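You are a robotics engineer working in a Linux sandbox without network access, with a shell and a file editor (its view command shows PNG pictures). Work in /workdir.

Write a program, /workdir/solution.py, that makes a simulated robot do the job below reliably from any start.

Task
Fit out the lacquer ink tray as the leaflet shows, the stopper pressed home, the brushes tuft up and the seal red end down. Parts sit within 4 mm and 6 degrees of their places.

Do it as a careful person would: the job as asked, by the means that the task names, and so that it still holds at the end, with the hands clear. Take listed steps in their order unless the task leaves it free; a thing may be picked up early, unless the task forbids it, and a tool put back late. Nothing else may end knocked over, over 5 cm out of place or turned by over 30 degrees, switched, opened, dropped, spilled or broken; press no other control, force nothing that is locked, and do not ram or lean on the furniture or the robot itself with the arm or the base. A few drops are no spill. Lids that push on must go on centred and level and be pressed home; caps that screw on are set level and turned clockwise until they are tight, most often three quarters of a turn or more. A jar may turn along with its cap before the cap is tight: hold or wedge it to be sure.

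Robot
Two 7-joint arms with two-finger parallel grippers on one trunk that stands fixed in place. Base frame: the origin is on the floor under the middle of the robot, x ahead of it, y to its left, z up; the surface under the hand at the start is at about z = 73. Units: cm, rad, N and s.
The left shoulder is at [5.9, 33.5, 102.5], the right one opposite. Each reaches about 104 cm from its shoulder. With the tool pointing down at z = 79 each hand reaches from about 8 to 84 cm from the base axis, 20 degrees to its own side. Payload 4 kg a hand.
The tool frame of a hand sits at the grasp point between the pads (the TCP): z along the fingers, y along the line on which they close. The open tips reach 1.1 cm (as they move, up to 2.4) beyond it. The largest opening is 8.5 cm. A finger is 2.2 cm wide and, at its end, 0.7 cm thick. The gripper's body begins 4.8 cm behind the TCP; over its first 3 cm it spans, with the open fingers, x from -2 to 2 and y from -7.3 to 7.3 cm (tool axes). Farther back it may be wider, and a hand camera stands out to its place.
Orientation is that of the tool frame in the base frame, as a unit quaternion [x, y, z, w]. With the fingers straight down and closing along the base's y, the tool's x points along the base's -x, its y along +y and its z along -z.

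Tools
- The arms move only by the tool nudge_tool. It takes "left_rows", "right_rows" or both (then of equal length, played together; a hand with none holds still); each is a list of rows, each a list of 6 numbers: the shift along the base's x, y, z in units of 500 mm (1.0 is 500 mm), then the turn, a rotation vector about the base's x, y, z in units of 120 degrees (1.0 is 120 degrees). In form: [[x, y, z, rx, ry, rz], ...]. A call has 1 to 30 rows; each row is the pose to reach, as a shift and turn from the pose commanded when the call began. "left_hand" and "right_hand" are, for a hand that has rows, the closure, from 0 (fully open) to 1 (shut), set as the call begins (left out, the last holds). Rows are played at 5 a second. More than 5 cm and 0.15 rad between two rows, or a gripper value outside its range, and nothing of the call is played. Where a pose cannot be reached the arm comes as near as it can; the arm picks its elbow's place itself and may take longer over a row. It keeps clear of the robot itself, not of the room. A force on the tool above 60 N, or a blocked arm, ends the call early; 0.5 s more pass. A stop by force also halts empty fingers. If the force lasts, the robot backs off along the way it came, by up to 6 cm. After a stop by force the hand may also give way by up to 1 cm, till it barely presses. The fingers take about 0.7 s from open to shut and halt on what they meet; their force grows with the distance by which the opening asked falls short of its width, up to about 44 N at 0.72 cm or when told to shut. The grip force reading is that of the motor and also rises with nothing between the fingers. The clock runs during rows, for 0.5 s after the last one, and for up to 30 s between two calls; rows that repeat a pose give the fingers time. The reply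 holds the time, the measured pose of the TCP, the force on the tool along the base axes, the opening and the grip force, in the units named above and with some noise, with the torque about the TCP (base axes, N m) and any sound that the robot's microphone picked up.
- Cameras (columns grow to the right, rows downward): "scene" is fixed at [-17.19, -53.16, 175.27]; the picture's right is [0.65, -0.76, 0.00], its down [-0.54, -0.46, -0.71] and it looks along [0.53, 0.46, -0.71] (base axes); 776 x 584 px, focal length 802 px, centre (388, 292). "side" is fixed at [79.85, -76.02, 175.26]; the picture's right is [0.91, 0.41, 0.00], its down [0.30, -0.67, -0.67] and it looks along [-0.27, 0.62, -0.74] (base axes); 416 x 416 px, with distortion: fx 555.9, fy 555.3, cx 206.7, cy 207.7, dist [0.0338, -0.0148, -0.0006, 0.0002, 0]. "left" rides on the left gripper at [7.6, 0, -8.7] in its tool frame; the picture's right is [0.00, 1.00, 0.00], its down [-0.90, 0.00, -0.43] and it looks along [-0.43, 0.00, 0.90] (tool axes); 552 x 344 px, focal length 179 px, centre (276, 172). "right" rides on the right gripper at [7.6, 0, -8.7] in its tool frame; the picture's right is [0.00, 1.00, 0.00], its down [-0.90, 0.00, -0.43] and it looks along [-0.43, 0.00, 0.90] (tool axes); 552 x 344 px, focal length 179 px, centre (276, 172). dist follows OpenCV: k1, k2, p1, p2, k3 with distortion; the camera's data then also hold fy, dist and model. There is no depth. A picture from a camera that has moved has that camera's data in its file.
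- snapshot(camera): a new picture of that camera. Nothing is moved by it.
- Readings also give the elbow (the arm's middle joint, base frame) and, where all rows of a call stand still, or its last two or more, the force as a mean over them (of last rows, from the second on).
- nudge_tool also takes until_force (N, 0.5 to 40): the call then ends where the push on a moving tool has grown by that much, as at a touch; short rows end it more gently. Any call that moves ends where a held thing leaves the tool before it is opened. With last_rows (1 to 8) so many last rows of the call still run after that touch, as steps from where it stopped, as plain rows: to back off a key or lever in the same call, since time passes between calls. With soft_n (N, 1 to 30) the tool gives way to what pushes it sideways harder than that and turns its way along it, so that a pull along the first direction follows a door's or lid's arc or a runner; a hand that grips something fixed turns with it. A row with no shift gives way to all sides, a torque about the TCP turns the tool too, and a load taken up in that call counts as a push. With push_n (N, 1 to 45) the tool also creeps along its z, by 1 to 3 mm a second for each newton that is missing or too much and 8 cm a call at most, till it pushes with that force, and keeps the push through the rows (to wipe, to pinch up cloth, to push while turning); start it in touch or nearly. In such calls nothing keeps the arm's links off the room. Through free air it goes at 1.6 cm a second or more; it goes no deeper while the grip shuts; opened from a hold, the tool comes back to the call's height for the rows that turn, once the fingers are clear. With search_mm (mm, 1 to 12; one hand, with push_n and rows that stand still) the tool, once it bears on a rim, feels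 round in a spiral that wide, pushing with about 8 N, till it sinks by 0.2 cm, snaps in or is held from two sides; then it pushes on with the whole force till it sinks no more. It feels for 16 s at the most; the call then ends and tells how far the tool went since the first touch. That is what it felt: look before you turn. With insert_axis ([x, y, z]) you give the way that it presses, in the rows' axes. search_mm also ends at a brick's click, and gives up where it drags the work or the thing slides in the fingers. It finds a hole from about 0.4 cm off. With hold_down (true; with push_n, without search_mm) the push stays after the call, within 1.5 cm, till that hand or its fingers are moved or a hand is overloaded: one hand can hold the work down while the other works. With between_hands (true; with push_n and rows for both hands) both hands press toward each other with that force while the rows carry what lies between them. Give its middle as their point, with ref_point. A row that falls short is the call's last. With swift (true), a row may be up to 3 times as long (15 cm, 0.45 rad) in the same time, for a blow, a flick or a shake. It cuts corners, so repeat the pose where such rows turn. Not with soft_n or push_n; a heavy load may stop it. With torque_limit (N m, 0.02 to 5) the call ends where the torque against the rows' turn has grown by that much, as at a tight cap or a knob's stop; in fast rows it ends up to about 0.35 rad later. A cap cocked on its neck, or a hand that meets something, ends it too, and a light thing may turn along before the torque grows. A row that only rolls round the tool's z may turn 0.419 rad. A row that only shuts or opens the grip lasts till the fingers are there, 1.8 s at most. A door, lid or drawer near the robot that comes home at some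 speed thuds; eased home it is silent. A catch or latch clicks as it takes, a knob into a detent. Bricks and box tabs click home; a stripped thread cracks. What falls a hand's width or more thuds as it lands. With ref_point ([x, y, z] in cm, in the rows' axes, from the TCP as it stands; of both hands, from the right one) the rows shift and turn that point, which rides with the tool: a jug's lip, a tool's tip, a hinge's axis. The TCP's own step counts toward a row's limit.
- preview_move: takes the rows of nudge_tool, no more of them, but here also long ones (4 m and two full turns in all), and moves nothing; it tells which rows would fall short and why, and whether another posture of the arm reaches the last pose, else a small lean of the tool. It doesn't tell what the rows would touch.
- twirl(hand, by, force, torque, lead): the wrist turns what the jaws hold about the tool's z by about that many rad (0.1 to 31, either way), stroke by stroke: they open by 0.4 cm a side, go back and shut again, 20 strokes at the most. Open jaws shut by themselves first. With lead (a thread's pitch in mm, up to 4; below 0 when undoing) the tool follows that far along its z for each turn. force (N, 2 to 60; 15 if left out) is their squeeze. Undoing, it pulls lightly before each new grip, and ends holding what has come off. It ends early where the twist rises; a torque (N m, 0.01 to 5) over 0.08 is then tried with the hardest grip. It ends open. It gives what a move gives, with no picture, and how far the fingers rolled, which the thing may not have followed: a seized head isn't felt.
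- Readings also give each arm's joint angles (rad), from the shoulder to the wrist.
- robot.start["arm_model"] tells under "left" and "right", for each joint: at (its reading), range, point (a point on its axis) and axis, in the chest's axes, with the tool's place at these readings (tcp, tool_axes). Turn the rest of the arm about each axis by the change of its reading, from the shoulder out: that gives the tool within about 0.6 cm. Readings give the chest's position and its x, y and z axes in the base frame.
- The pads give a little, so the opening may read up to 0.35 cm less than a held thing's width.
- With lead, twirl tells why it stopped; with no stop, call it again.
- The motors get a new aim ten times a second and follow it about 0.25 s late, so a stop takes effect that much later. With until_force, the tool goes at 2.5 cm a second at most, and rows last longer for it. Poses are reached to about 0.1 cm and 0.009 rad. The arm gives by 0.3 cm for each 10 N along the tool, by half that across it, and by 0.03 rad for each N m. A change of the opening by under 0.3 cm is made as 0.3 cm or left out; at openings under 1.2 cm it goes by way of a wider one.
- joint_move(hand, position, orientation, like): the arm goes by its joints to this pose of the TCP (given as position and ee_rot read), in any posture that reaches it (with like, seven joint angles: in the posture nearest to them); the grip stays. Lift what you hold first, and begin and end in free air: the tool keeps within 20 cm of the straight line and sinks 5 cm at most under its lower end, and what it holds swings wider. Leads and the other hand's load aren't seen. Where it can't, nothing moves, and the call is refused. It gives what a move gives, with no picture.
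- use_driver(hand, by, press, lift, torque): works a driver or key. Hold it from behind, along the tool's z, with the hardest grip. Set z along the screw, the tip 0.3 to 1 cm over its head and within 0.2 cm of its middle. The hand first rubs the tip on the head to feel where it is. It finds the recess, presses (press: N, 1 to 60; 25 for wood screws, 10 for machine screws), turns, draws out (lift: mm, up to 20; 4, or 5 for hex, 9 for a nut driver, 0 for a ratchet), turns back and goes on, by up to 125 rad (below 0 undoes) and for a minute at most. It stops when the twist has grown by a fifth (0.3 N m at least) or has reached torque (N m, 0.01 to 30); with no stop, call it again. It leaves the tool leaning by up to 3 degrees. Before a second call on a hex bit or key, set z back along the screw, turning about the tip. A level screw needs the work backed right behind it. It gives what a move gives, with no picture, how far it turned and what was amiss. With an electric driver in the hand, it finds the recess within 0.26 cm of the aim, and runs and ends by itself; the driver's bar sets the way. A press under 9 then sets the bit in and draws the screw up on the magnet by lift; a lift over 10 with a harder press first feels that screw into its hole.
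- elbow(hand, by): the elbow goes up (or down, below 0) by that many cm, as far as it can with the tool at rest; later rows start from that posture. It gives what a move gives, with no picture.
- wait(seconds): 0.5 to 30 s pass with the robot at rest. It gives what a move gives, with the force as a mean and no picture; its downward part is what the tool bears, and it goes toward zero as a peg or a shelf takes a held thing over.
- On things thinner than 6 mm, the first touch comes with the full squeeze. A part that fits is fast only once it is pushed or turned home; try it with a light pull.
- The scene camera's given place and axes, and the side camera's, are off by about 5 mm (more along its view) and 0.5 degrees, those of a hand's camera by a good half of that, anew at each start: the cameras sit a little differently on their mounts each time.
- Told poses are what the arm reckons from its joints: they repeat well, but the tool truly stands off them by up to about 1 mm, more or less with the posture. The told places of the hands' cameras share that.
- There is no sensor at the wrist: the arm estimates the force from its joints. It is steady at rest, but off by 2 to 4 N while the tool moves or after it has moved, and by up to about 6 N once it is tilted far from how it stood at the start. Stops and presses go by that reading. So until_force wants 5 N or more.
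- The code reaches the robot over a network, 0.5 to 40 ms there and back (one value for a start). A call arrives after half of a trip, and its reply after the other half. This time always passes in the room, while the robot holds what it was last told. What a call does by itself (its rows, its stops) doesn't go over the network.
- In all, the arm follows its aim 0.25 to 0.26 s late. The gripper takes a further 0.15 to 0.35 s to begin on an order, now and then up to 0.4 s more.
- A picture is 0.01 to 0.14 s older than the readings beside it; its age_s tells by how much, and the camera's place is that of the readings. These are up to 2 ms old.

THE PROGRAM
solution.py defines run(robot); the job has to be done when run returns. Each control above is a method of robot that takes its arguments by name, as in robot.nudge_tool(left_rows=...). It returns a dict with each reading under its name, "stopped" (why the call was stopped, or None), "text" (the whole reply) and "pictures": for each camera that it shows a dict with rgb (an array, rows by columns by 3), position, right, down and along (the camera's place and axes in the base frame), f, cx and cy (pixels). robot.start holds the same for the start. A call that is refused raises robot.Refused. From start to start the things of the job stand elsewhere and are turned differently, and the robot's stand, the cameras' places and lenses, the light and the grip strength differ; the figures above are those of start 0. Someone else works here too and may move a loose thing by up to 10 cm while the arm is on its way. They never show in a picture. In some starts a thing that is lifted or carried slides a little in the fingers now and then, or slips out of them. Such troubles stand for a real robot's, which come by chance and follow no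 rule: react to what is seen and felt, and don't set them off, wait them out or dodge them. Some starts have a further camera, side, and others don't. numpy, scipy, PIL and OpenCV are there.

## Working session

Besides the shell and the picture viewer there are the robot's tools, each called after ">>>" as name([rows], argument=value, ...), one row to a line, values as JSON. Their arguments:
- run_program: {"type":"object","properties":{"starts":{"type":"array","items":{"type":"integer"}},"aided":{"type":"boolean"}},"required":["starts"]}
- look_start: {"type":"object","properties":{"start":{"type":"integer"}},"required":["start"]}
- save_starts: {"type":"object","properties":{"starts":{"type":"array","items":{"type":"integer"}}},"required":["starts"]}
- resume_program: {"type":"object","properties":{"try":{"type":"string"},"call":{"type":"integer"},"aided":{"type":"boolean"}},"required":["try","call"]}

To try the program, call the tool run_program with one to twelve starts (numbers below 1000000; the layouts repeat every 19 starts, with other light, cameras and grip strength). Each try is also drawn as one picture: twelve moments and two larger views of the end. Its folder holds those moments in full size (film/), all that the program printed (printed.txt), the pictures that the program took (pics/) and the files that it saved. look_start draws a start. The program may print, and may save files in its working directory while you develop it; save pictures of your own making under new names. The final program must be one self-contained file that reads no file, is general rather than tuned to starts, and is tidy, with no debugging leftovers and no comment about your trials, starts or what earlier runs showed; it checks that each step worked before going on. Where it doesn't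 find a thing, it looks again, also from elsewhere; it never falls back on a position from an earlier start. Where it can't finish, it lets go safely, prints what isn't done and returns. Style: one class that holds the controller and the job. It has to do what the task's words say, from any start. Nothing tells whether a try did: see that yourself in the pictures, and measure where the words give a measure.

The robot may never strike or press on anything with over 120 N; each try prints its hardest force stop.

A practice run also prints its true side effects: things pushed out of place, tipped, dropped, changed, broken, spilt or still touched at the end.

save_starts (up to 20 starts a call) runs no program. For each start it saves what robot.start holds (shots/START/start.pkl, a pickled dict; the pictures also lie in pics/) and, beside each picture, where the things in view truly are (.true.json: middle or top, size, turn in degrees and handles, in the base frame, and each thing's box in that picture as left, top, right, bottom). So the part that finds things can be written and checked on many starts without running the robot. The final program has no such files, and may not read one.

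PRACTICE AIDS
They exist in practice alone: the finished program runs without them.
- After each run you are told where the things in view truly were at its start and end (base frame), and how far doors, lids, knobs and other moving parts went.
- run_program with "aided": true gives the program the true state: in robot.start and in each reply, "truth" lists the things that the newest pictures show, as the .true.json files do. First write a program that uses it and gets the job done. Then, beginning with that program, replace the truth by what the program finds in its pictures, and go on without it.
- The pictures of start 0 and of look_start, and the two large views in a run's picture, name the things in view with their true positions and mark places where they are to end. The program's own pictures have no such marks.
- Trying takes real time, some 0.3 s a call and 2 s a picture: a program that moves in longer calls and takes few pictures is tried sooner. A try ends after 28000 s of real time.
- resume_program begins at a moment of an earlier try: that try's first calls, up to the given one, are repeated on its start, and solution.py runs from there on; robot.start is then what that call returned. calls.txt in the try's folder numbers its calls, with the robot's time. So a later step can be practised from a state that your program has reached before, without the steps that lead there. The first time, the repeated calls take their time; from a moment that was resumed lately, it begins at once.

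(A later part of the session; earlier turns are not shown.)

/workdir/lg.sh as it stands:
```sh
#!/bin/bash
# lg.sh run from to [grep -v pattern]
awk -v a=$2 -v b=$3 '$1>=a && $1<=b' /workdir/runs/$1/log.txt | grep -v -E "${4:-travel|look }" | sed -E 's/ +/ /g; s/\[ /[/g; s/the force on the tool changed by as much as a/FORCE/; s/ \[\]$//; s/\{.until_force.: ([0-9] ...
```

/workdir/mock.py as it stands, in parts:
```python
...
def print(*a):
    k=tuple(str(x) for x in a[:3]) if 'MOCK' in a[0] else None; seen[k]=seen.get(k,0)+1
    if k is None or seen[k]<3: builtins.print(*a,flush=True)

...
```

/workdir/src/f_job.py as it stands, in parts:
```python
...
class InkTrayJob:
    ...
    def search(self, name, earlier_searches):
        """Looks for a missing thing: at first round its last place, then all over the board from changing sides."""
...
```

View /workdir/v/a.png

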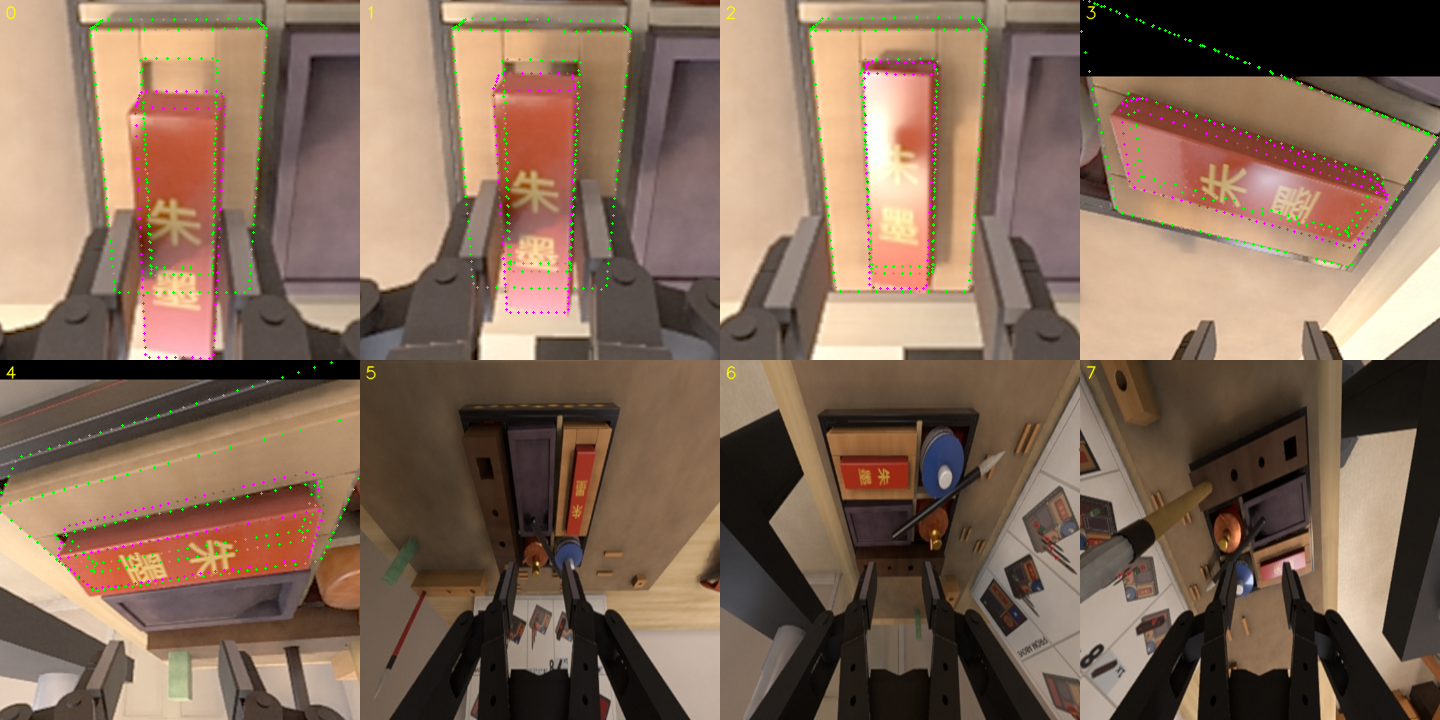

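```bash
cd /workdir && cat src/c_vision.py src/d_finder.py
```

```text
# ------------------------------------------------------------------------------------- seeing

DARK, EDGE_NOISE, EDGE_CONTRAST = 0.12, 0.06, 0.07
SEEN, GLIMPSED, CLEAR = 0.35, 0.25, 3.0


def view_of(picture):
    """A picture with its camera, its colours and the strength of its edges in each direction."""
    pose = shift(*picture["position"])
    pose[:3, :3] = Rotation.from_matrix(np.array([picture[key] for key in ("right", "down", "along")]).T).as_matrix()
    image = cv2.GaussianBlur(np.float32(picture["rgb"]) / 255, (0, 0), 0.6)
    colours = cv2.transform(np.log(cv2.GaussianBlur(image, (0, 0), 0.6) + 0.04),
                            np.array([[1 / 3, 1 / 3, 1 / 3], [1, -1, 0], [0, 1, -1]]))
    x, y = (cv2.Sobel(np.log(image + DARK), -1, k, 1 - k) / 8 for k in (1, 0))
    return SimpleNamespace(pose=pose, focal=picture["f"], shape=image.shape[:2],
                           centre=np.array([picture["cx"], picture["cy"]]) - 0.5, image=image, colours=colours,
                           tensor=np.dstack([(x * x).sum(2), (y * y).sum(2), (x * y).sum(2)]), features=None, layers={})


def project(view, points, pose=np.eye(4)):
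    """The pixels of these points, and their depths."""
    local = carry(np.float32(inverse(view.pose) @ pose), np.float32(points))
    depth = np.maximum(local[..., 2], 0.05)
    return view.centre + view.focal * local[..., :2] / depth[..., None], depth


def render(view, solids):
    """The depth and the material that the view would show, at half its resolution."""
    size = np.array(view.shape[::-1]) // 2
    depth, material = np.full(size[::-1], 999.0, np.float32), np.zeros(size[::-1], np.uint8)
    for solid in solids:
        pixels, depths = project(view, solid.corners)
        low = np.clip(np.floor(pixels.min(0) / 2), 0, size).astype(int)
        high = np.clip(np.ceil(pixels.max(0) / 2) + 1, 0, size).astype(int)
        if depths.max() < 0.1 or (high <= low).any():
            continue
        window = np.s_[low[1]:high[1], low[0]:high[0]]
        rows, columns = 2 * np.mgrid[window] + 0.5
        rays = np.stack([columns - view.centre[0], rows - view.centre[1], np.full(rows.shape, view.focal)], -1)
        reach = strike(solid, view.pose[:3, 3], rays.reshape(-1, 3) @ view.pose[:3, :3].T / view.focal)[0]
        nearer = reach.reshape(rows.shape) < depth[window]
        depth[window][nearer] = reach[nearer.ravel()]
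        material[window][nearer] = MATERIALS.index(solid.material)
    return depth, material


def sample(image, pixels, blend=cv2.INTER_LINEAR):
    """The picture's values between its pixels."""
    flat = pixels.reshape(-1, pixels.shape[-2], 2).astype(np.float32)
    values = cv2.remap(image, flat, None, blend, borderMode=cv2.BORDER_REPLICATE)
    return values.reshape(pixels.shape[:-1] + image.shape[2:])


def outline(model, pose, eye):
    """Which of the model's edge points show from this place as a border, a fold or a change of colour."""
    eye, points = carry(inverse(pose), eye), model.edges.points
    if not model.solids:
        return np.ones(len(points), bool)
    rays = points - eye
    distance = np.linalg.norm(rays, axis=1)
    across = unit(np.cross(rays, model.edges.along))
    rays = unit(np.vstack([rays, rays + 0.012 * across, rays - 0.012 * across]))
    reach, normal, material = np.full(len(rays), 1e3), np.zeros_like(rays), np.zeros(len(rays), int)
    for solid in model.solids:
        met, face = strike(solid, eye, rays)
        nearer = met < reach
        reach[nearer], normal[nearer] = met[nearer], solid.normals[face[nearer]]
        material[nearer] = MATERIALS.index(solid.material)
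    reach, normal, material = (np.split(values, 3) for values in (reach, normal, material))
    border = (np.maximum(*reach[1:]) > distance + 0.4) & (abs(reach[1] - reach[2]) > 0.4)
    return (reach[0] > distance - 0.05) & (border | (material[1] != material[2]) | ((normal[1] * normal[2]).sum(1) < 0.8) & (reach[1] < 1e3))


def unhidden(cover, pixels, depths):
    """Whether the points lie in the picture and before all else that it shows."""
    return depths < sample(cover, pixels / 2 - 0.25, cv2.INTER_NEAREST)


def edge_terms(sight, model, pose, reach):
    """Looks across each edge of the model for the edge in the picture.

    Returns rows of: the edge point, how its pixel moves with it, the way to the edge found and its weight.
    """
    view = sight.view
    shown = outline(model, pose, view.pose[:3, 3])
    points, along = carry(pose, model.edges.points[shown]), model.edges.along[shown] @ pose[:3, :3].T
    pixels, depths = project(view, points)
    free = unhidden(sight.cover, pixels, depths)
    if not free.any():
        return np.zeros((0, 8))
    points, pixels, depths = points[free], pixels[free], depths[free]
    run = (project(view, points + 0.01 * along[free])[0] - pixels) * 100 * model.edges.length[shown][free, None]
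    tangent = unit(run)
    normal = tangent[:, ::-1] * (1, -1)
    offsets = np.arange(-reach - 1, reach + 1.1, 0.5)
    lines = pixels[:, None] + offsets[:, None] * normal[:, None]
    profile = sum(sample(view.image, lines + side * tangent[:, None]) for side in (-1, 0, 1)) / 3
    slope = np.linalg.norm(profile[:, 2:] - profile[:, :-2], axis=2)
    before, here, after = slope[:, :-2], slope[:, 1:-1], slope[:, 2:]
    contrast = here / (profile[:, 2:-2].mean(2) + DARK) * (here >= before) * (here > after)
    pick = np.arange(len(points)), (np.sqrt(contrast) * np.exp(-(offsets[2:-2] / reach) ** 2)).argmax(1)
    way = offsets[2:-2][pick[1]] + 0.25 * (after - before)[pick] / np.maximum((2 * here - before - after)[pick], 1e-6)
    weight = contrast[pick] ** 2 / (contrast[pick] ** 2 + EDGE_NOISE ** 2) * np.minimum(np.linalg.norm(run, axis=1) / 3, 1.0)
    lean = ((pixels - view.centre) * normal).sum(1, keepdims=True) / view.focal
    gradient = np.c_[normal, -lean] @ view.pose[:3, :3].T * (view.focal / depths[:, None])
    return np.c_[points, gradient, np.clip(way, -reach, reach), weight]


def robust_step(matrix, offsets, weights, stiffness, strain, scale):
    """The step that explains the offsets, outliers aside, against springs to the expected pose."""
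    step = np.zeros(matrix.shape[1])
    for _ in range(4):
        weight = weights / (1 + ((offsets - matrix @ step) / scale) ** 2) ** 2
        information = matrix.T @ (matrix * weight[:, None]) + stiffness
        step = np.linalg.solve(information, matrix.T @ (weight * offsets) - stiffness @ strain)
    return step


def springs(spread, axes=np.eye(3)):
    """The stiffness for a pose known to within these spreads (cm and degrees) along these axes."""
    frame = np.kron(np.eye(2), axes)
    return frame @ np.diag((np.asarray(spread, float) * np.repeat([1.0, np.pi / 180], 3)) ** -2) @ frame.T


def align(sights, model, pose, stiffness, reaches=(4, 3, 2, 2), expected=None, about=None):
    """The pose at which the model's edges lie on those of the pictures."""
    expected = pose if expected is None else expected
    middle = shift(*(model.middle if about is None else about))
    for reach in reaches:
        terms = np.vstack([edge_terms(sight, model, pose, reach) for sight in sights])
        centre = (pose @ middle)[:3, 3]
        strain = difference(expected @ middle, pose @ middle)
        levers = np.c_[terms[:, 3:6], np.cross(terms[:, :3] - centre, terms[:, 3:6])]
        pose = stepped(pose, robust_step(levers, terms[:, 6], terms[:, 7], stiffness, strain, reach / 2), centre)
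    return pose


def likelihood(features, material):
    """The logarithm of how well each colour fits the material."""
    mean, spread = np.split(np.array(COLOURS[material]), 2)
    red, yellow = unit(mean[1:])
    whiten = np.array([[1, 0, 0], [0, red, yellow], [0, -yellow, red]]) / spread[:, None]
    scores = cv2.transform(features, np.c_[whiten, -whiten @ mean] / 2)
    return -3.5 * cv2.log(cv2.transform(scores * scores, np.ones((1, 4)))) - np.float32(np.log(spread.prod()))


def lighting(view, expected, usual):
    """The colour that the light gives the board at each pixel, told from the bare board and table nearby."""
    means = np.float32([colour[:3] for colour in COLOURS.values()])
    colours = view.colours[::4, ::4] - means[expected[::2, ::2]] + means[1]
    field = np.broadcast_to(np.float32(usual), colours.shape)
    for tolerance, reach in ((2.0, 40), (1.0, 9)):
        misfit = (((colours - field) / (0.4, 0.04, 0.05) / tolerance) ** 2).sum(2, keepdims=True)
        weight = np.float32(np.isin(expected[::2, ::2, None], (1, 2)) / (1 + misfit) ** 2)
        sums = cv2.GaussianBlur(np.dstack([weight * (colours - field), weight]), (0, 0), reach)
        field = field + sums[..., :3] / (sums[..., 3:] + 0.04)
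    return cv2.resize(field, view.shape[::-1])


def sight_of(view, layers, model, board_colour):
    """What a view tells about a model, given the rendered layers of everything else.

    It has the depth that covers each pixel, the same with the borders of other things covered too, and for
    each of the model's materials how much better it explains each pixel than what is expected there.
    """
    depths = np.stack([depth for depth, _ in layers])
    expected = np.take_along_axis(np.stack([material for _, material in layers]), depths.argmin(0)[None], 0)[0]
    cover = cv2.erode(depths.min(0), np.ones((3, 3))) + 0.3
    cover[[0, -1]] = cover[:, [0, -1]] = 0
    borders = cv2.morphologyEx(expected, cv2.MORPH_GRADIENT, np.ones((3, 3))) > 0
    paper, table = (np.uint8(expected == MATERIALS.index(material)) for material in ("paper", "table"))
    borders |= cv2.dilate(paper, np.ones((7, 7))) & cv2.dilate(table, np.ones((7, 7))) > 0
    if view.features is None:
        view.features = view.colours - lighting(view, expected, board_colour) + np.float32(COLOURS["board"][:3])
        view.best = np.max([likelihood(view.features, material) for material in MATERIALS], 0)
    background, regions, evidence = view.best - 2, {}, {}
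    for index in np.unique(expected):
        region = cv2.resize(np.uint8(expected == index), view.shape[::-1], interpolation=cv2.INTER_NEAREST)
        region = regions[MATERIALS[index]] = cv2.dilate(region, np.ones((3, 3))) > 0
        known = likelihood(view.features[region][None], MATERIALS[index])[0] if index else view.best[region] - 0.5
        background[region] = np.maximum(background[region], known)
    for index in np.unique(model.faces.materials):
        evidence[index] = np.clip(likelihood(view.features, MATERIALS[index]) - background, -2, 2)
        for material in set(regions).intersection(LOOK_ALIKES.get(MATERIALS[index], ())):
            evidence[index][regions[material]] = np.minimum(evidence[index][regions[material]], 0.4)
    return SimpleNamespace(view=view, cover=cover, edge_cover=np.where(borders, 0, cover), evidence=evidence,
                           expected=expected)


def exposed(model, pose, eye):
    """Which of the model's face points can be seen from this place."""
    eye = carry(inverse(pose), eye)
    rays = model.faces.points - eye
    shown = (rays * model.faces.normals).sum(1) < 0
    if len(model.solids) > 1:
        shown[shown] = np.min([strike(solid, eye, rays[shown])[0] for solid in model.solids], 0) > 0.995
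    return shown


def witness(sight, model, pose):
    """The face and edge points that a view can tell about, for poses near this one."""
    eye = sight.view.pose[:3, 3]
    faces, edges = exposed(model, pose, eye), outline(model, pose, eye)
    distance = np.linalg.norm(carry(pose, model.middle) - eye)
    return SimpleNamespace(sight=sight, distance=distance, weight=20 / max(distance, 12),
                           points=model.faces.points[faces], normals=model.faces.normals[faces],
                           materials=model.faces.materials[faces], area=model.faces.area,
                           edges=model.edges.points[edges], along=model.edges.along[edges],
                           lengths=model.edges.length[edges])


def bearings(eyes, points, directions):
    """How far each point is from each eye, and the cosine between its direction and the way there."""
    ranges = np.sqrt((eyes ** 2).sum(1)[:, None] - 2 * eyes @ points.T + (points ** 2).sum(1))
    return ranges, (eyes @ directions.T - (points * directions).sum(1)) / ranges


def support(witnesses, poses):
    """For each pose: the colour evidence and its area, and the length of edges found and looked for.

    Areas and lengths count as large as they appear, so a pose gains nothing by filling the same pixels otherwise.
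    """
    totals = np.zeros((4, len(poses)))
    for each in witnesses:
        view, cover = each.sight.view, each.sight.cover
        eyes = carry(inverse(poses), view.pose[:3, 3])
        if len(each.points):
            pixels, depths = project(view, each.points, poses)
            ranges, cosines = bearings(eyes, each.points, each.normals)
            area = each.weight * each.area * (each.distance / ranges) ** 2 * np.maximum(cosines, 0)
            area *= unhidden(cover, pixels, depths)
            for index in np.unique(each.materials):
                pick = each.materials == index
                totals[0] += (sample(each.sight.evidence[index], pixels[:, pick]) * area[:, pick]).sum(1)
            totals[1] += area.sum(1)
        if len(each.edges):
            pixels, depths = project(view, each.edges, poses)
            run = project(view, each.edges + 0.03 * each.along, poses)[0] - pixels
            tensor, (x, y) = sample(view.tensor, pixels), np.moveaxis(unit(run), -1, 0)
            across = tensor[..., 0] * y * y + tensor[..., 1] * x * x - 2 * tensor[..., 2] * x * y
            along = tensor[..., 0] + tensor[..., 1] - across
            ranges, cosines = bearings(eyes, each.edges, each.along)
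            length = each.weight * each.lengths * each.distance / ranges * np.sqrt(1.0001 - cosines ** 2)
            length *= unhidden(each.sight.edge_cover, pixels, depths)
            totals[2] += (length * across / (across + 3 * along + EDGE_CONTRAST ** 2)).sum(1)
            totals[3] += length.sum(1)
    return totals


def merit(totals):
    return totals[0] + 1.5 * (totals[2] - 0.2 * totals[3])


def judge(sights, model, pose):
    return support([witness(sight, model, pose) for sight in sights], pose[None])[:, 0]


def quality(totals, trust=0.0):
    """How well colours and edges bear a pose out, from about 0 to 1. Trust counts as so much of a good fit."""
    return (totals[0] / 2 + totals[2] + 0.6 * trust) / (totals[1] + totals[3] + 1 + trust)


def borne_out(totals):
    """Whether a pose fits well, or at least its edges do where the colours say little."""
    return quality(totals) > SEEN or quality(totals) > 0.15 and totals[2] > 0.65 * totals[3] + 1.5


def shape_score(model, sight, pose):
    return merit(judge([sight], model, pose))


def mark_score(sign, sight, pose):
    """How well a view shows a mark at this pose; below 0 where it should but doesn't."""
    def fine(values):
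        return unit((values - cv2.GaussianBlur(values, (0, 0), 3.5)).ravel())

    view, matches = sight.view, []
    for x, y in itertools.product(np.linspace(-0.12, 0.12, 5), repeat=2):
        pixels, depths = project(view, sign.points, pose @ shift(x, y))
        if unhidden(sight.cover, pixels, depths).mean() < 0.9 or angle(view.pose[:3, 3] - pose[:3, 3], pose[:3, 2]) > 72:
            return 0.0
        matches.append(fine(sample(view.colours, pixels) @ sign.colour) @ fine(sign.pattern))
    return 10 * (max(matches) - 0.25)


def notch_score(model, window, sight, pose):
    """How well a view shows a divider at this pose, above all its notch, which differs from the wood on both sides."""
    side = unit(carry(inverse(pose), sight.view.pose[:3, 3]) - window)[1]
    points = window + np.stack(np.meshgrid(np.linspace(-1.2, 1.2, 25), [0.29 * np.sign(side)], [-0.18, 0, 0.18]), -1)[0]
    pixels, depths = project(sight.view, points, pose)
    if abs(side) < 0.2 or unhidden(sight.cover, pixels, depths).mean() < 0.9:
        return shape_score(model, sight, pose)
    colours = cv2.blur(sample(sight.view.colours, pixels).mean(1) * (1, 3, 3), (1, 4))
    contrast = ((colours[9:16] - colours[2:9]) * (colours[9:16] - colours[16:23])).sum(1).max()
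    return shape_score(model, sight, pose) + 20 * (np.sqrt(max(contrast, 0.0)) - 0.1)


def likeliest(sights, part, pose, trust=0.0):
    """The best of a pose and its twins, and whether it is clearly better than those unlike it.

    Twins that are unlike the pose must be better than that by the trust.
    """
    if not part.twins:
        return pose, True
    rivals = pose @ np.array([np.eye(4), *part.twins])
    scores = np.array([sum(part.telltale(sight, rival) for sight in sights) for rival in rivals])
    alike = (rivals[:, None, :3, :3] * rivals[:, :3, :3]).sum((2, 3)) > 1 + 2 * np.cos(0.25)
    best = (scores + trust * alike[0]).argmax()
    return rivals[best], scores[best] - scores[~alike[best]].max() > CLEAR


def clearest(sights, model, pose, count):
    """The sights that show most of the model."""
    def shown(sight):
        pixels, depths = project(sight.view, model.edges.points, pose)
        return (unhidden(sight.cover, pixels, depths) / depths).sum()

    return sorted(sights, key=shown, reverse=True)[:count]


def rested(model, poses, floors):
    """The poses raised or lowered until they bear on what is under them."""
    points = carry(poses, np.vstack([model.edges.points[::2], model.faces.points[::3]]))
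    poses = poses.copy()
    poses[:, 2, 3] += np.clip(0, -headroom(floors[0], points), -headroom(floors[1], points))
    return poses


def leeway(model, distance):
    """The shifts and turns (rad) that each move the model by about this distance."""
    arms = np.hypot(np.roll(model.size, 1), np.roll(model.size, 2)) / 2
    return np.r_[[distance] * 3, np.minimum(1.3 * distance / arms, 0.5 * distance)]


def polish(sights, model, pose, spread, floors=None, level=False, rounds=9):
    """Climbs to the pose that suits the pictures best, by ever narrower random trials; if level, without tilting."""
    random, root, middle = np.random.default_rng(0), np.diag(spread), shift(*model.middle)
    for count in range(rounds):
        if count % 3 == 0:
            witnesses = [witness(sight, model, pose) for sight in sights]
        steps = random.standard_normal((90, 6)) @ root.T
        steps[0] = 0
        if level:
            steps[:, 3:] = np.outer(steps[:, 3:] @ pose[2, :3], pose[2, :3])
        trials = pose @ middle @ rigid(steps) @ inverse(middle)
        if floors is not None:
            trials = rested(model, trials, floors)
            steps[:, :3] = (inverse(pose @ middle) @ trials @ middle)[:, :3, 3]
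        elite = steps[np.argsort(-merit(support(witnesses, trials)))[:14]]
        root = np.linalg.cholesky(0.7 * elite.T @ elite / len(elite) + 0.12 * root @ root.T)
        pose = pose @ middle @ rigid(elite.mean(0)) @ inverse(middle)
    return pose


def settle(sights, model, pose, reach, floors):
    """Fits a pose that is known to within the reach, level on its support unless the pictures speak against that."""
    free = polish(sights, model, pose, leeway(model, reach), floors)
    level = max((polish(sights, model, levelled(model, each), leeway(model, reach), floors, True, 6) for each in (pose, free)),
                key=lambda each: merit(judge(sights, model, each)))
    gaps = [headroom(floor, carry(level, model.edges.points)) for floor in floors]
    level = align(sights, model, shift(z=-min(gaps, key=abs)) @ level, springs([0.3, 0.3, 0.03, 0.1, 0.1, 4]), (3, 2, 2))
    free = align(sights, model, free, springs([0.2] * 3 + [3] * 3), (3, 2, 2))
    tilted, even = (judge(sights, model, each) for each in (free, level))
    margin = (0.12 if gaps[0] - gaps[1] < 0.1 else 0.03) * (tilted[1] + tilted[3]) + len(sights)
    return free if merit(tilted) > merit(even) + margin else level


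def apart(model, one, other):
    """How far the model's outside moves from one pose to the other."""
    return max(clearance(carry(inverse(b) @ a, model.corners), model.solids).max() for a, b in ((one, other), (other, one)))


def laid(model, attitude):
    """The attitude moved so that the model lies on the origin."""
    return shift(*-carry(attitude, model.middle)[:2], -carry(attitude, model.corners)[:, 2].min()) @ attitude


def chart(sights, material, points):
    """How strongly the views speak for the material at each of these points; where none shows it, they don't."""
    total, weight = -1.0, 1.0
    for sight in sights:
        pixels, depths = project(sight.view, points)
        share = unhidden(sight.cover, pixels, depths - 1) * 20 / np.maximum(depths, 12)
        total, weight = total + share * sample(sight.evidence[material], pixels), weight + share
    return np.float32(np.maximum(total / weight, -0.7))


def around(point, depth, width):
    """The area that reaches this far from a point along the base's x and y."""
    return (point[0] - depth, point[0] + depth), (point[1] - width, point[1] + width)


def seeds(sights, model, attitudes, ground, area, count):
    """The likeliest places for a part that lies on the ground in one of these attitudes."""
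    pitch = 0.4
    grid = np.stack(np.meshgrid(*(np.arange(low, high, pitch) for low, high in area), [0.0], indexing="ij"), -1)[:, :, 0]
    grid[..., 2] = heights(ground, grid)
    charts, scores = {}, []
    for attitude in attitudes:
        points = carry(attitude, model.faces.points - 0.1 * model.faces.normals)
        weights = np.clip(model.faces.normals @ attitude[2, :3] + 0.25, 0, 1)
        keys = np.c_[np.round(points[:, 2] / 1.2).astype(int), model.faces.materials]
        reach, total = int(np.abs(points[:, :2]).max() / pitch) + 1, 0
        for level, index in np.unique(keys[weights > 0], axis=0):
            if (level, index) not in charts:
                charts[level, index] = chart(sights, index, grid + (0, 0, 1.2 * level))
            kernel, pick = np.zeros((2 * reach + 1,) * 2, np.float32), (keys == (level, index)).all(1)
            np.add.at(kernel, tuple(np.round(points[pick, :2] / pitch).astype(int).T + reach), weights[pick])
            total = total + cv2.filter2D(charts[level, index], -1, kernel, borderType=cv2.BORDER_REPLICATE)
        scores.append(total)
    chosen, best, peaks = np.argmax(scores, 0), np.max(scores, 0), []
    best[abs(grid[..., 2] - TABLE_HEIGHT) > 10] = -np.inf
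    for _ in range(count):
        peak = np.unravel_index(best.argmax(), best.shape)
        peaks.append(shift(*grid[peak]) @ attitudes[chosen[peak]])
        near = abs(carry(inverse(peaks[-1]), grid) - model.middle) < model.size / 2 + 1.0
        best[near.all(-1)] = -np.inf
    return peaks


def levelled(model, pose):
    """The pose turned about the model's middle into the nearest attitude in which it can lie."""
    ups = np.array([(attitude @ twin)[2, :3] for attitude in model.attitudes for twin in (np.eye(4), *model.twins)])
    if len(model.symmetries) > 4:
        bearing = np.degrees(np.arctan2(pose[2, 1], pose[2, 0]))
        ups = carry(turn("z", bearing), np.c_[np.hypot(ups[:, 0], ups[:, 1]), 0 * ups[:, 2], ups[:, 2]])
    else:
        ups = carry(model.symmetries, ups).reshape(-1, 3)
    up = pose[:3, :3] @ ups[(ups @ pose[2, :3]).argmax()]
    lean = unit(np.cross(up, (0, 0, 1))) * np.arccos(min(up[2], 1.0))
    return stepped(pose, np.r_[0, 0, 0, lean], carry(pose, model.middle))


def squared(model, pose):
    """The pose of a round model spun about its axis so that its y is level; other poses stay as they are."""
    if len(model.symmetries) <= 4:
        return pose
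    if pose[2, 2] > 0.999:
        return pose @ turn("z", -np.degrees(np.arctan2(pose[1, 0], pose[0, 0])))
    return pose @ turn("z", np.degrees(np.arctan2(pose[2, 1], pose[2, 0])))


def calibrate(views, camera):
    """The true place of a hand's camera in the tool's frame, told by the open gripper in these views.

    In their mean the gripper stays sharp while all else is washed out.
    """
    mean = SimpleNamespace(**{**vars(views[0]), "pose": camera, "image": np.mean([view.image for view in views], 0)})
    sight = SimpleNamespace(view=mean, cover=np.pad(np.full(np.array(mean.shape) // 2 - 2, 99.0, np.float32), 1))

    def agreement(pose):
        offsets, weights = edge_terms(sight, GRIPPER_OUTLINE, pose, 2)[:, 6:].T
        return weights @ (abs(offsets) < 1) / (weights.sum() + 20)

    poses = [align([sight], GRIPPER_OUTLINE, shift(*start), springs([0.3] * 6), (30, 30, 20, 20, 12, 8, 5, 3, 2, 2),
                   np.eye(4), camera[:3, 3]) for start in itertools.product((-0.4, 0.0, 0.4), repeat=3)]
    return inverse(max(poses, key=agreement)) @ camera
```

```bash
cd /workdir && cat > t_gap.py <<'E'
import glob,re,sys,collections
D=collections.defaultdict(list)
for pat in sys.argv[1:]:
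  for f in sorted(glob.glob('/workdir/runs/%s/log.txt'%pat)):
    n=None
    for l in open(f):
        m=re.search(r' take (.*) (left|right) cost',l)
        if m: n=m.group(1)
        m=re.search(r'  held ([\d.]+) ',l)
        if m: D[n].append(float(m.group(1)))
for n,v in D.items(): print(n,' '.join('%.2f'%x for x in sorted(v)))
E
python t_gap.py '01[1-5]*'
```

```text
short divider 0.59 0.59 0.59 0.59 0.59 0.60 0.60 0.60 0.60 0.60 0.60 0.60 0.60 0.60 0.60 0.60 0.60 0.61 0.61 0.61 0.61
long divider 0.59 0.59 0.59 0.59 0.59 0.60 0.60 0.60 0.60 0.60 0.60 0.60 0.60 0.60 0.60 0.60 0.60 0.61 0.61 0.61 0.61 1.41
inkstone 5.54 5.55 5.55 5.55 5.55 5.55 5.55 5.55 5.56 5.56 5.56 5.56 5.56 5.56 5.56 5.56 5.56 5.57 5.57 5.57 5.57 5.57 5.57
rest 5.54 5.55 5.55 5.55 5.55 5.55 5.55 5.55 5.56 5.56 5.56 5.56 5.56 5.56 5.56 5.56 5.56 5.56 5.56 5.57 5.57 5.57 5.57 5.57
pot 5.12 5.12 5.14 5.14 5.15 5.15 5.15 5.15 5.16 5.16 5.19 5.20 5.20 5.20 5.20 5.20 5.20 5.21 5.21 5.21 5.21
dropper 1.47 1.47 1.47 1.47 1.47 1.48 1.48 1.48 1.48 1.48 1.48 1.48 1.49 1.49 1.49 1.56 1.60 1.60 1.61 1.61 1.61 1.61
lid 1.43 1.44 1.47 1.47 1.47 1.47 1.47 1.47 1.48 1.48 1.48 1.48 1.48 1.48 1.48 1.48 1.48 1.48 1.48 1.49 1.49 1.49 1.49
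stopper 1.31 1.31 1.32 1.32 1.32 1.32 1.32 1.32 1.32 1.33 1.33 1.33 1.33 1.33 1.33 1.33 1.33 1.33 1.35 1.36 1.36 1.36 1.36 1.48 2.39 2.39 2.39 2.39 2.39 2.39 2.39 2.39 2.40 2.40 2.40 2.40 2.40 2.41 2.41 2.42 2.42 2.44 2.47 2.48 2.52
ink stick 1.47 1.47 2.20 2.20 2.20 2.20 2.20 2.20 2.20 2.20 2.20 2.21 2.21 2.21 2.21 2.21 2.21 2.21 2.24 2.24 2.24 2.24 2.25 2.37
stand 3.79 3.79 3.80 3.80 3.80 3.80 3.80 3.80 3.80 3.80 3.80 3.80 3.80 3.80 3.80 3.80 3.81 3.81 3.81 3.81 3.81 3.81
bamboo brush 1.15 1.15 1.15 1.15 1.15 1.15 1.15 1.15 1.15 1.16 1.16 1.17 1.17 1.17 1.19 1.20 1.20 1.20 1.20 1.20 1.20 1.20 1.21
black brush 0.94 0.94 0.95 0.95 0.95 0.95 0.96 0.96 0.96 0.96 0.96 0.96 0.96 0.96 0.96 0.97 0.97 0.97 0.99 0.99 0.99 0.99 1.00 1.00 1.01
red brush 0.75 0.75 0.75 0.75 0.75 0.75 0.75 0.75 0.76 0.76 0.77 0.77 0.77 0.80 0.80 0.80 0.81 0.81 0.81 0.81 0.81
seal 1.58 1.59 1.59 1.60 1.60 1.60 1.60 1.60 1.60 1.60 1.61 1.61 1.61 1.61 1.61 1.61 1.61 1.61 1.61 1.61 1.61
```

```bash
cd /workdir && cat t_seated.py; W=170 ./lg.sh 015_start40 439 456 "travel|look |trim"; W=170 ./lg.sh 015_start44 636 700 "travel|look |trim"
```

```text
from replay import *
import sys
for R in [Run(os.path.basename(os.path.dirname(d))) for p in sys.argv[1].split() for d in sorted(glob.glob('/workdir/runs/'+p+'/states.pkl'))]:
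  for k,s in enumerate(R.S):
    n=s['name']
    if not n or s['held'] or s['tag'] not in('move','peek') or n not in s['truth']: continue
    j=R.job(k); part=KIT[n]
    if j.misfit(n,j.poses[n],j.seat(n))>4: continue
    v=R.view(k)
    try: seat=j.sight_seat(n,v)
    except RuntimeError: print(R.name,k,n,'host lost'); continue
    sights,floors=j.sights(n,[v]),(np.full(RELIEF_SHAPE,seat[2,3],np.float32),j.floors(n)[1])
    snug = polish(sights, part, seat, np.array([part.play, part.play, 0.001, 0.001, 0.001, 0.001]) / 2, rounds=6)
    loose=polish(sights,part,seat,leeway(part,0.4),floors)
    rivals=[align(sights,part,snug,springs([part.play,part.play,0.04,0.3,0.3,2.0]),(3,2,2)),align(sights,part,loose,springs([0.2]*3+[3]*3),(2,2))]
    T=[judge(sights,part,r) for r in rivals]; f=[quality(t) for t in T]; m=[j.misfit(n,r,seat) for r in rivals]
    tw,cl=likeliest(sights,part,rivals[0]); m.append(j.misfit(n,tw,seat)*cl)
    if f[0]<.35 or m[0]>.5 or m[2]>.5 or (f[1]>f[0]+.1 and m[1]>.6): print(R.name[2:],k,s['tag'],n,np.round(f,2),'mis',np.round(m,2),'size %.0f'%(T[0][1]+T[0][3]),'dmerit %.1f'%(merit(T[1])-merit(T[0])),err(rivals[0],n,s['truth'][n]),flush=True)
 439 held 2.37 26.4 [2.0, 0.7, -0.6]
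 444 load [] [-0.06 0. -0.05] [-0.03 -0.71 0.36] err [-0.09 0.12 -0.3 ] yaw -0.7 tilt 0.5/12
 444 seat [0.75 0.76] [0.07 -0.03 -0.01] [0. 0.02 0.03] err [0. 0.07 0.03] yaw 0.2 tilt 0.0/0
 446 load [] [-0.09 -0.11 -0.03] [-0.02 0.73 -0.24] err [-0.16 0.17 -0.34] yaw 0.9 tilt 1.7/12
 446 seat [0.78 0.78] [-0.03 0.01 -0. ] [-0.01 0.01 -0.04] err [-0.02 0.08 0.03] yaw 0.2 tilt 0.0/0
 451 nudge l u6 [42.93 7.48 79.67] F [0.6, 0.7, 1.4] gap 2.37 26.8 the force on the tool changed by as much as w
 451 sunk to [-0.02 0.01 0.07]
 454 seat [0.78 0.78] [-0. 0.03 -0.02] [0. -0.08 -0.05] err [-0.02 0.11 0.03] yaw 0.1 tilt 0.0/0
 454 seated ink stick True [0.35 0.4 ] misfit 0.20 err [-0.07 0.24 -0.23] yaw -1.1 tilt 0.1/15
 454 === attempt stand
 638 seat [0.78 0.78] [-0.11 -0.08 0.02] [0.07 0.03 -0.68] err [-0.04 -0.04 0.05] yaw -0.5 tilt 0.0/0
 638 seated bamboo brush True [0.51 0.55] misfit 0.13 err [-0.06 -0.14 0.11] yaw 0.0 tilt 0.1/0
 638 === attempt black brush
 644 seat [0.77 0.77] [-0.13 -0.03 0.02] [0.04 0.02 -0.11] err [-0.17 -0.07 0.05] yaw -0.6 tilt 0.0/0
 644 seated black brush False [0.37 0.64] misfit 0.10 err [-0.38 0.36 0.05] yaw 0.0 tilt 0.5/4
 644 !! unseated black brush
 650 track black brush True [0.49 0.44 0.46 0.44 0.44] err [0.05 -0.04 0.16] yaw 0.0 tilt 4.0/4
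 650 resolve black brush True err [0.05 -0.04 0.16] yaw 0.0 tilt 4.0/4
 650 seat [0.75 0.66] [0.15 -0.01 0. ] [0.11 -0.02 0.23] err [-0.02 -0.08 0.05] yaw -0.4 tilt 0.0/0
 650 seated black brush False [0.18 0.27] misfit 0.67 err [0.05 -0.04 0.16] yaw 0.0 tilt 4.0/4
 650 !! unseated black brush
 666 track black brush True [0. 0.54 0.39 0.54 0.54] err [0.06 -0.04 0.13] yaw 0.0 tilt 4.0/4
 666 resolve black brush True err [0.06 -0.04 0.13] yaw 0.0 tilt 4.0/4
 666 take black brush left cost 2.8 lean 42 gap 2.6 grasp [-1.45 0. 7.2 ] [0.71 0. -0.71] err [0.06 -0.04 0.13] yaw 0.0 tilt 4.0/4
 672 nudge l u8 [53.41 -3.32 82.83] F [0.1, 0.2, 0.1] gap 2.65 0.0
 675 held 0.97 37.8 [-1.1, 0.7, -0.3]
 679 load [] [0.03 0. 0.02] [0.02 1.11 -0.02] err [-0.01 -0.17 0.1 ] yaw 0.0 tilt 1.4/1
 679 seat [0.72 0.72] [-0.02 0.14 -0.05] [-0.11 -0.1 0.26] err [0.06 0.04 0.05] yaw -0.1 tilt 0.0/0
 680 load [] [0.18 0. 0.18] [0.02 -1.77 -0.02] err [0.09 0.04 -0.09] yaw 0.0 tilt 3.1/2
 680 !! slid black brush [0.18 0. 0.18] -1.8
 680 seat [0.76 0.76] [0.06 -0. -0.07] [-0.12 -0.13 -0.04] err [0.13 0.04 0.05] yaw -0.1 tilt 0.0/0
 683 nudge l u6 [53.21 -2.95 85.47] F [-1.3, 0.9, 1.5] gap 0.97 38.1 the force on the tool changed by as much as w
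 683 sunk to [0.05 0.03 2.51]
 684 load [] [0.02 0. 0.01] [0.01 1.01 -0.01] err [-0.02 0.04 -0.02] yaw 0.0 tilt 1.2/1
 684 seat [0.7 0.7] [-0.03 -0.01 -0.04] [-0.05 -0.14 0.03] err [-0. 0.03 0.05] yaw -0.1 tilt 0.0/0
 688 nudge l u6 [53.11 -2.95 82.76] F [-0.9, 1.1, 1.6] gap 0.97 37.8 the force on the tool changed by as much as w
 688 sunk to [0.06 -0.04 -0.07]
 690 !! probes black brush 2
 690 seat [0.73 0.72] [0.02 0.01 -0.06] [-0.07 -0.1 -0.02] err [0.01 0.04 0.05] yaw -0.1 tilt 0.0/0
 690 seated black brush True [0.44 0.59] misfit 0.31 err [0.06 -0.15 0.01] yaw 0.0 tilt 0.1/0
 690 === attempt red brush
```

```bash
cd /workdir && sed -i 's/if f\[0\]<.35 or m\[0\]>.5 or m\[2\]>.5 or (f\[1\]>f\[0\]+.1 and m\[1\]>.6)/if f[0]<.35 or m[0]>.6 or m[2]>.6 or (f[1]>f[0]+.02 and m[1]>.8)/' t_seated.py && (timeout 550 ./py t_seated.py '014*' > o1.txt 2>&1 & timeout 550 ./py t_seated.py '015*' > o2.txt 2>&1; wait; cat o1.txt o2.txt)
```

```text
4_start24 89 move black brush [0.54 0.59] mis [0.16 2.6  0.16] size 52 dmerit 5.1 [-0.06 -0.03 -0.02] y0.0 t0.1/0
4_start24 94 move red brush [0.74 0.76] mis [0.42 1.97 0.42] size 60 dmerit 1.8 [-0.02 -0.21  0.03] y0.0 t0.2/0
4_start24 106 peek black brush [0.51 0.53] mis [0.25 1.92 0.25] size 50 dmerit 3.2 [ 0.01 -0.15  0.09] y0.0 t0.2/0
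4_start27 63 move stopper [0.62 0.65] mis [0.33 1.63 0.33] size 11 dmerit 0.8 [0.01 0.07 0.04] y0.0 t0.1/0
4_start27 98 move black brush [0.58 0.6 ] mis [0.11 2.08 0.11] size 57 dmerit 2.2 [ 0.03 -0.03 -0.02] y0.0 t0.1/0
4_start27 113 peek bamboo brush [0.25 0.24] mis [0.11 0.47 0.11] size 45 dmerit 0.5 [-0.04 -0.05  0.07] y0.0 t0.2/0
4_start29 27 move long divider [0.8  0.83] mis [0.04 0.83 0.  ] size 49 dmerit 19.7 [0.02 0.06 0.02] y-0.1 t0.1/0
4_start29 58 move stopper [0.46 0.5 ] mis [0.38 1.95 0.38] size 8 dmerit 0.2 [ 0.06 -0.01 -0.1 ] y0.0 t0.1/0
4_start29 59 peek stopper [0.51 0.54] mis [0.19 0.99 0.19] size 23 dmerit 1.3 [-0.04 -0.08 -0.07] y0.0 t0.1/0
4_start29 82 move black brush [0.56 0.63] mis [0.11 2.87 0.11] size 49 dmerit 7.2 [ 0.01  0.04 -0.03] y0.0 t0.2/0
4_start29 96 peek stopper [0.69 0.73] mis [0.4  1.88 0.4 ] size 15 dmerit 1.0 [-0.03  0.18  0.  ] y0.0 t0.1/0
4_start33 76 move stopper [0.51 0.55] mis [0.71 0.77 0.71] size 7 dmerit 0.8 [ 0.17  0.26 -0.09] y0.0 t0.1/0
4_start33 77 peek stopper [0.53 0.6 ] mis [0.13 1.   0.13] size 23 dmerit 2.0 [0.05 0.03 0.01] y0.0 t0.2/0
4_start33 106 move black brush [0.43 0.48] mis [0.45 4.07 0.45] size 42 dmerit 3.6 [ 0.1  -0.14 -0.01] y0.0 t0.2/0
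4_start33 127 peek stopper [0.66 0.68] mis [0.22 1.2  0.22] size 15 dmerit 0.1 [0.06 0.1  0.01] y0.0 t0.0/0
4_start33 130 peek black brush [0.52 0.55] mis [0.16 1.62 0.16] size 47 dmerit 3.6 [-0.07 -0.1   0.03] y0.0 t0.2/0
4_start35 58 move inkstone [0.75 0.83] mis [0.45 1.41 0.45] size 138 dmerit 6.6 [ 0.15  0.03 -0.09] y0.9 t0.2/0
5_start27 65 move stopper [0.58 0.63] mis [0.34 1.9  0.34] size 10 dmerit 2.5 [ 0.04  0.03 -0.03] y0.0 t0.1/0
5_start27 92 move red brush [0.69 0.72] mis [0.28 1.27 0.28] size 53 dmerit 3.3 [ 0.04 -0.09  0.09] y0.0 t0.0/0
5_start27 103 peek bamboo brush [0.23 0.26] mis [0.05 0.66 0.05] size 42 dmerit 2.1 [-0.03 -0.01  0.11] y0.0 t0.1/0
5_start27 104 peek black brush [0.54 0.56] mis [0.2  2.02 0.2 ] size 53 dmerit 0.9 [0.02 0.05 0.1 ] y0.0 t0.1/0
5_start35 21 move long divider [0.81 0.84] mis [0.2 2.1 0. ] size 50 dmerit 20.9 [-0.07 -0.02  0.12] y-0.1 t0.3/0
5_start35 83 move black brush [0.5  0.61] mis [0.14 2.22 0.14] size 53 dmerit 16.0 [-0.02  0.02  0.07] y0.0 t0.1/0
5_start35 97 peek stopper [0.66 0.69] mis [0.09 3.38 0.09] size 15 dmerit 0.5 [-0.04 -0.04  0.12] y0.0 t0.2/0
5_start35 99 peek bamboo brush [0.34 0.34] mis [0.25 0.72 0.25] size 53 dmerit 1.1 [-0.03  0.01  0.21] y0.0 t0.1/0
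5_start38 22 peek long divider [0.37 0.41] mis [0.08 1.19 0.  ] size 94 dmerit 4.8 [ 0.04  0.03 -0.01] y-0.0 t0.3/0
5_start38 56 peek stopper [0.64 0.69] mis [0.31 1.18 0.31] size 21 dmerit 1.4 [ 0.06  0.07 -0.04] y0.0 t0.2/0
5_start38 173 move red brush [0.55 0.62] mis [0.34 1.83 0.34] size 40 dmerit 10.6 [ 0.03 -0.12  0.02] y0.0 t0.2/0
5_start38 184 peek bamboo brush [0.61 0.62] mis [0.73 1.57 0.73] size 53 dmerit 1.1 [ 0.06 -0.01 -0.15] y0.0 t2.9/0
5_start40 60 move stopper [0.49 0.52] mis [0.53 1.6  0.53] size 7 dmerit 0.4 [ 0.19  0.25 -0.16] y0.0 t0.1/0
5_start40 67 move ink stick [0.35 0.4 ] mis [0.2  1.92 0.  ] size 44 dmerit 6.6 [-0.07  0.24 -0.23] y-1.1 t0.1/15
5_start40 87 move black brush [0.48 0.52] mis [0.15 2.67 0.15] size 41 dmerit 2.4 [ 0.07  0.01 -0.01] y0.0 t0.2/0
5_start40 101 peek stopper [0.6  0.63] mis [0.46 1.85 0.46] size 12 dmerit 1.4 [-0.06  0.22  0.02] y0.0 t0.1/0
5_start40 102 peek ink stick [0.37 0.62] mis [0.18 2.38 0.  ] size 70 dmerit 36.5 [ 0.05  0.07 -0.24] y0.2 t0.2/15
5_start40 103 peek ink stick [0.55 0.73] mis [0.14 1.89 0.  ] size 59 dmerit 23.7 [ 0.05  0.19 -0.28] y0.4 t0.1/15
5_start40 105 peek black brush [0.41 0.52] mis [0.26 1.94 0.26] size 43 dmerit 8.0 [0.13 0.05 0.07] y0.0 t0.1/0
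5_start41 66 peek stopper [0.63 0.66] mis [0.25 1.4  0.25] size 21 dmerit 1.4 [-0.02  0.04  0.02] y0.0 t0.2/0
5_start41 83 move bamboo brush [0.47 0.52] mis [0.21 1.   0.21] size 44 dmerit 4.7 [-0.04  0.03 -0.03] y0.0 t0.2/1
5_start41 107 peek black brush [0.64 0.69] mis [0.41 2.67 0.41] size 45 dmerit -0.5 [0.04 0.07 0.04] y0.0 t0.2/0
5_start41 109 peek seal [0.78 0.82] mis [0.44 0.84 0.44] size 27 dmerit 1.0 [-0.05  0.08  0.05] y1.3 t0.1/0
5_start44 56 peek stopper [0.67 0.71] mis [0.21 1.42 0.21] size 19 dmerit 1.8 [ 0.03  0.06 -0.01] y0.0 t0.1/0
5_start44 72 move bamboo brush [0.64 0.7 ] mis [0.21 2.38 0.21] size 57 dmerit 7.4 [-0.09 -0.12  0.08] y0.0 t0.1/0
5_start44 77 move black brush [0.4  0.49] mis [0.11 2.19 0.11] size 38 dmerit 6.0 [-0.21  0.41  0.05] y0.0 t0.5/4
5_start44 95 peek black brush [0.37 0.64] mis [1.32 2.58 1.32] size 47 dmerit 22.0 [-0.2  -0.19  0.08] y0.0 t0.4/4
5_start44 96 peek black brush [0.19 0.29] mis [1.89 0.62 1.89] size 43 dmerit 8.2 [0.45 0.44 0.04] y0.0 t0.3/4
5_start44 101 move black brush [0.44 0.59] mis [0.3  2.28 0.3 ] size 47 dmerit 19.5 [ 0.06 -0.15  0.01] y0.0 t0.1/0
```

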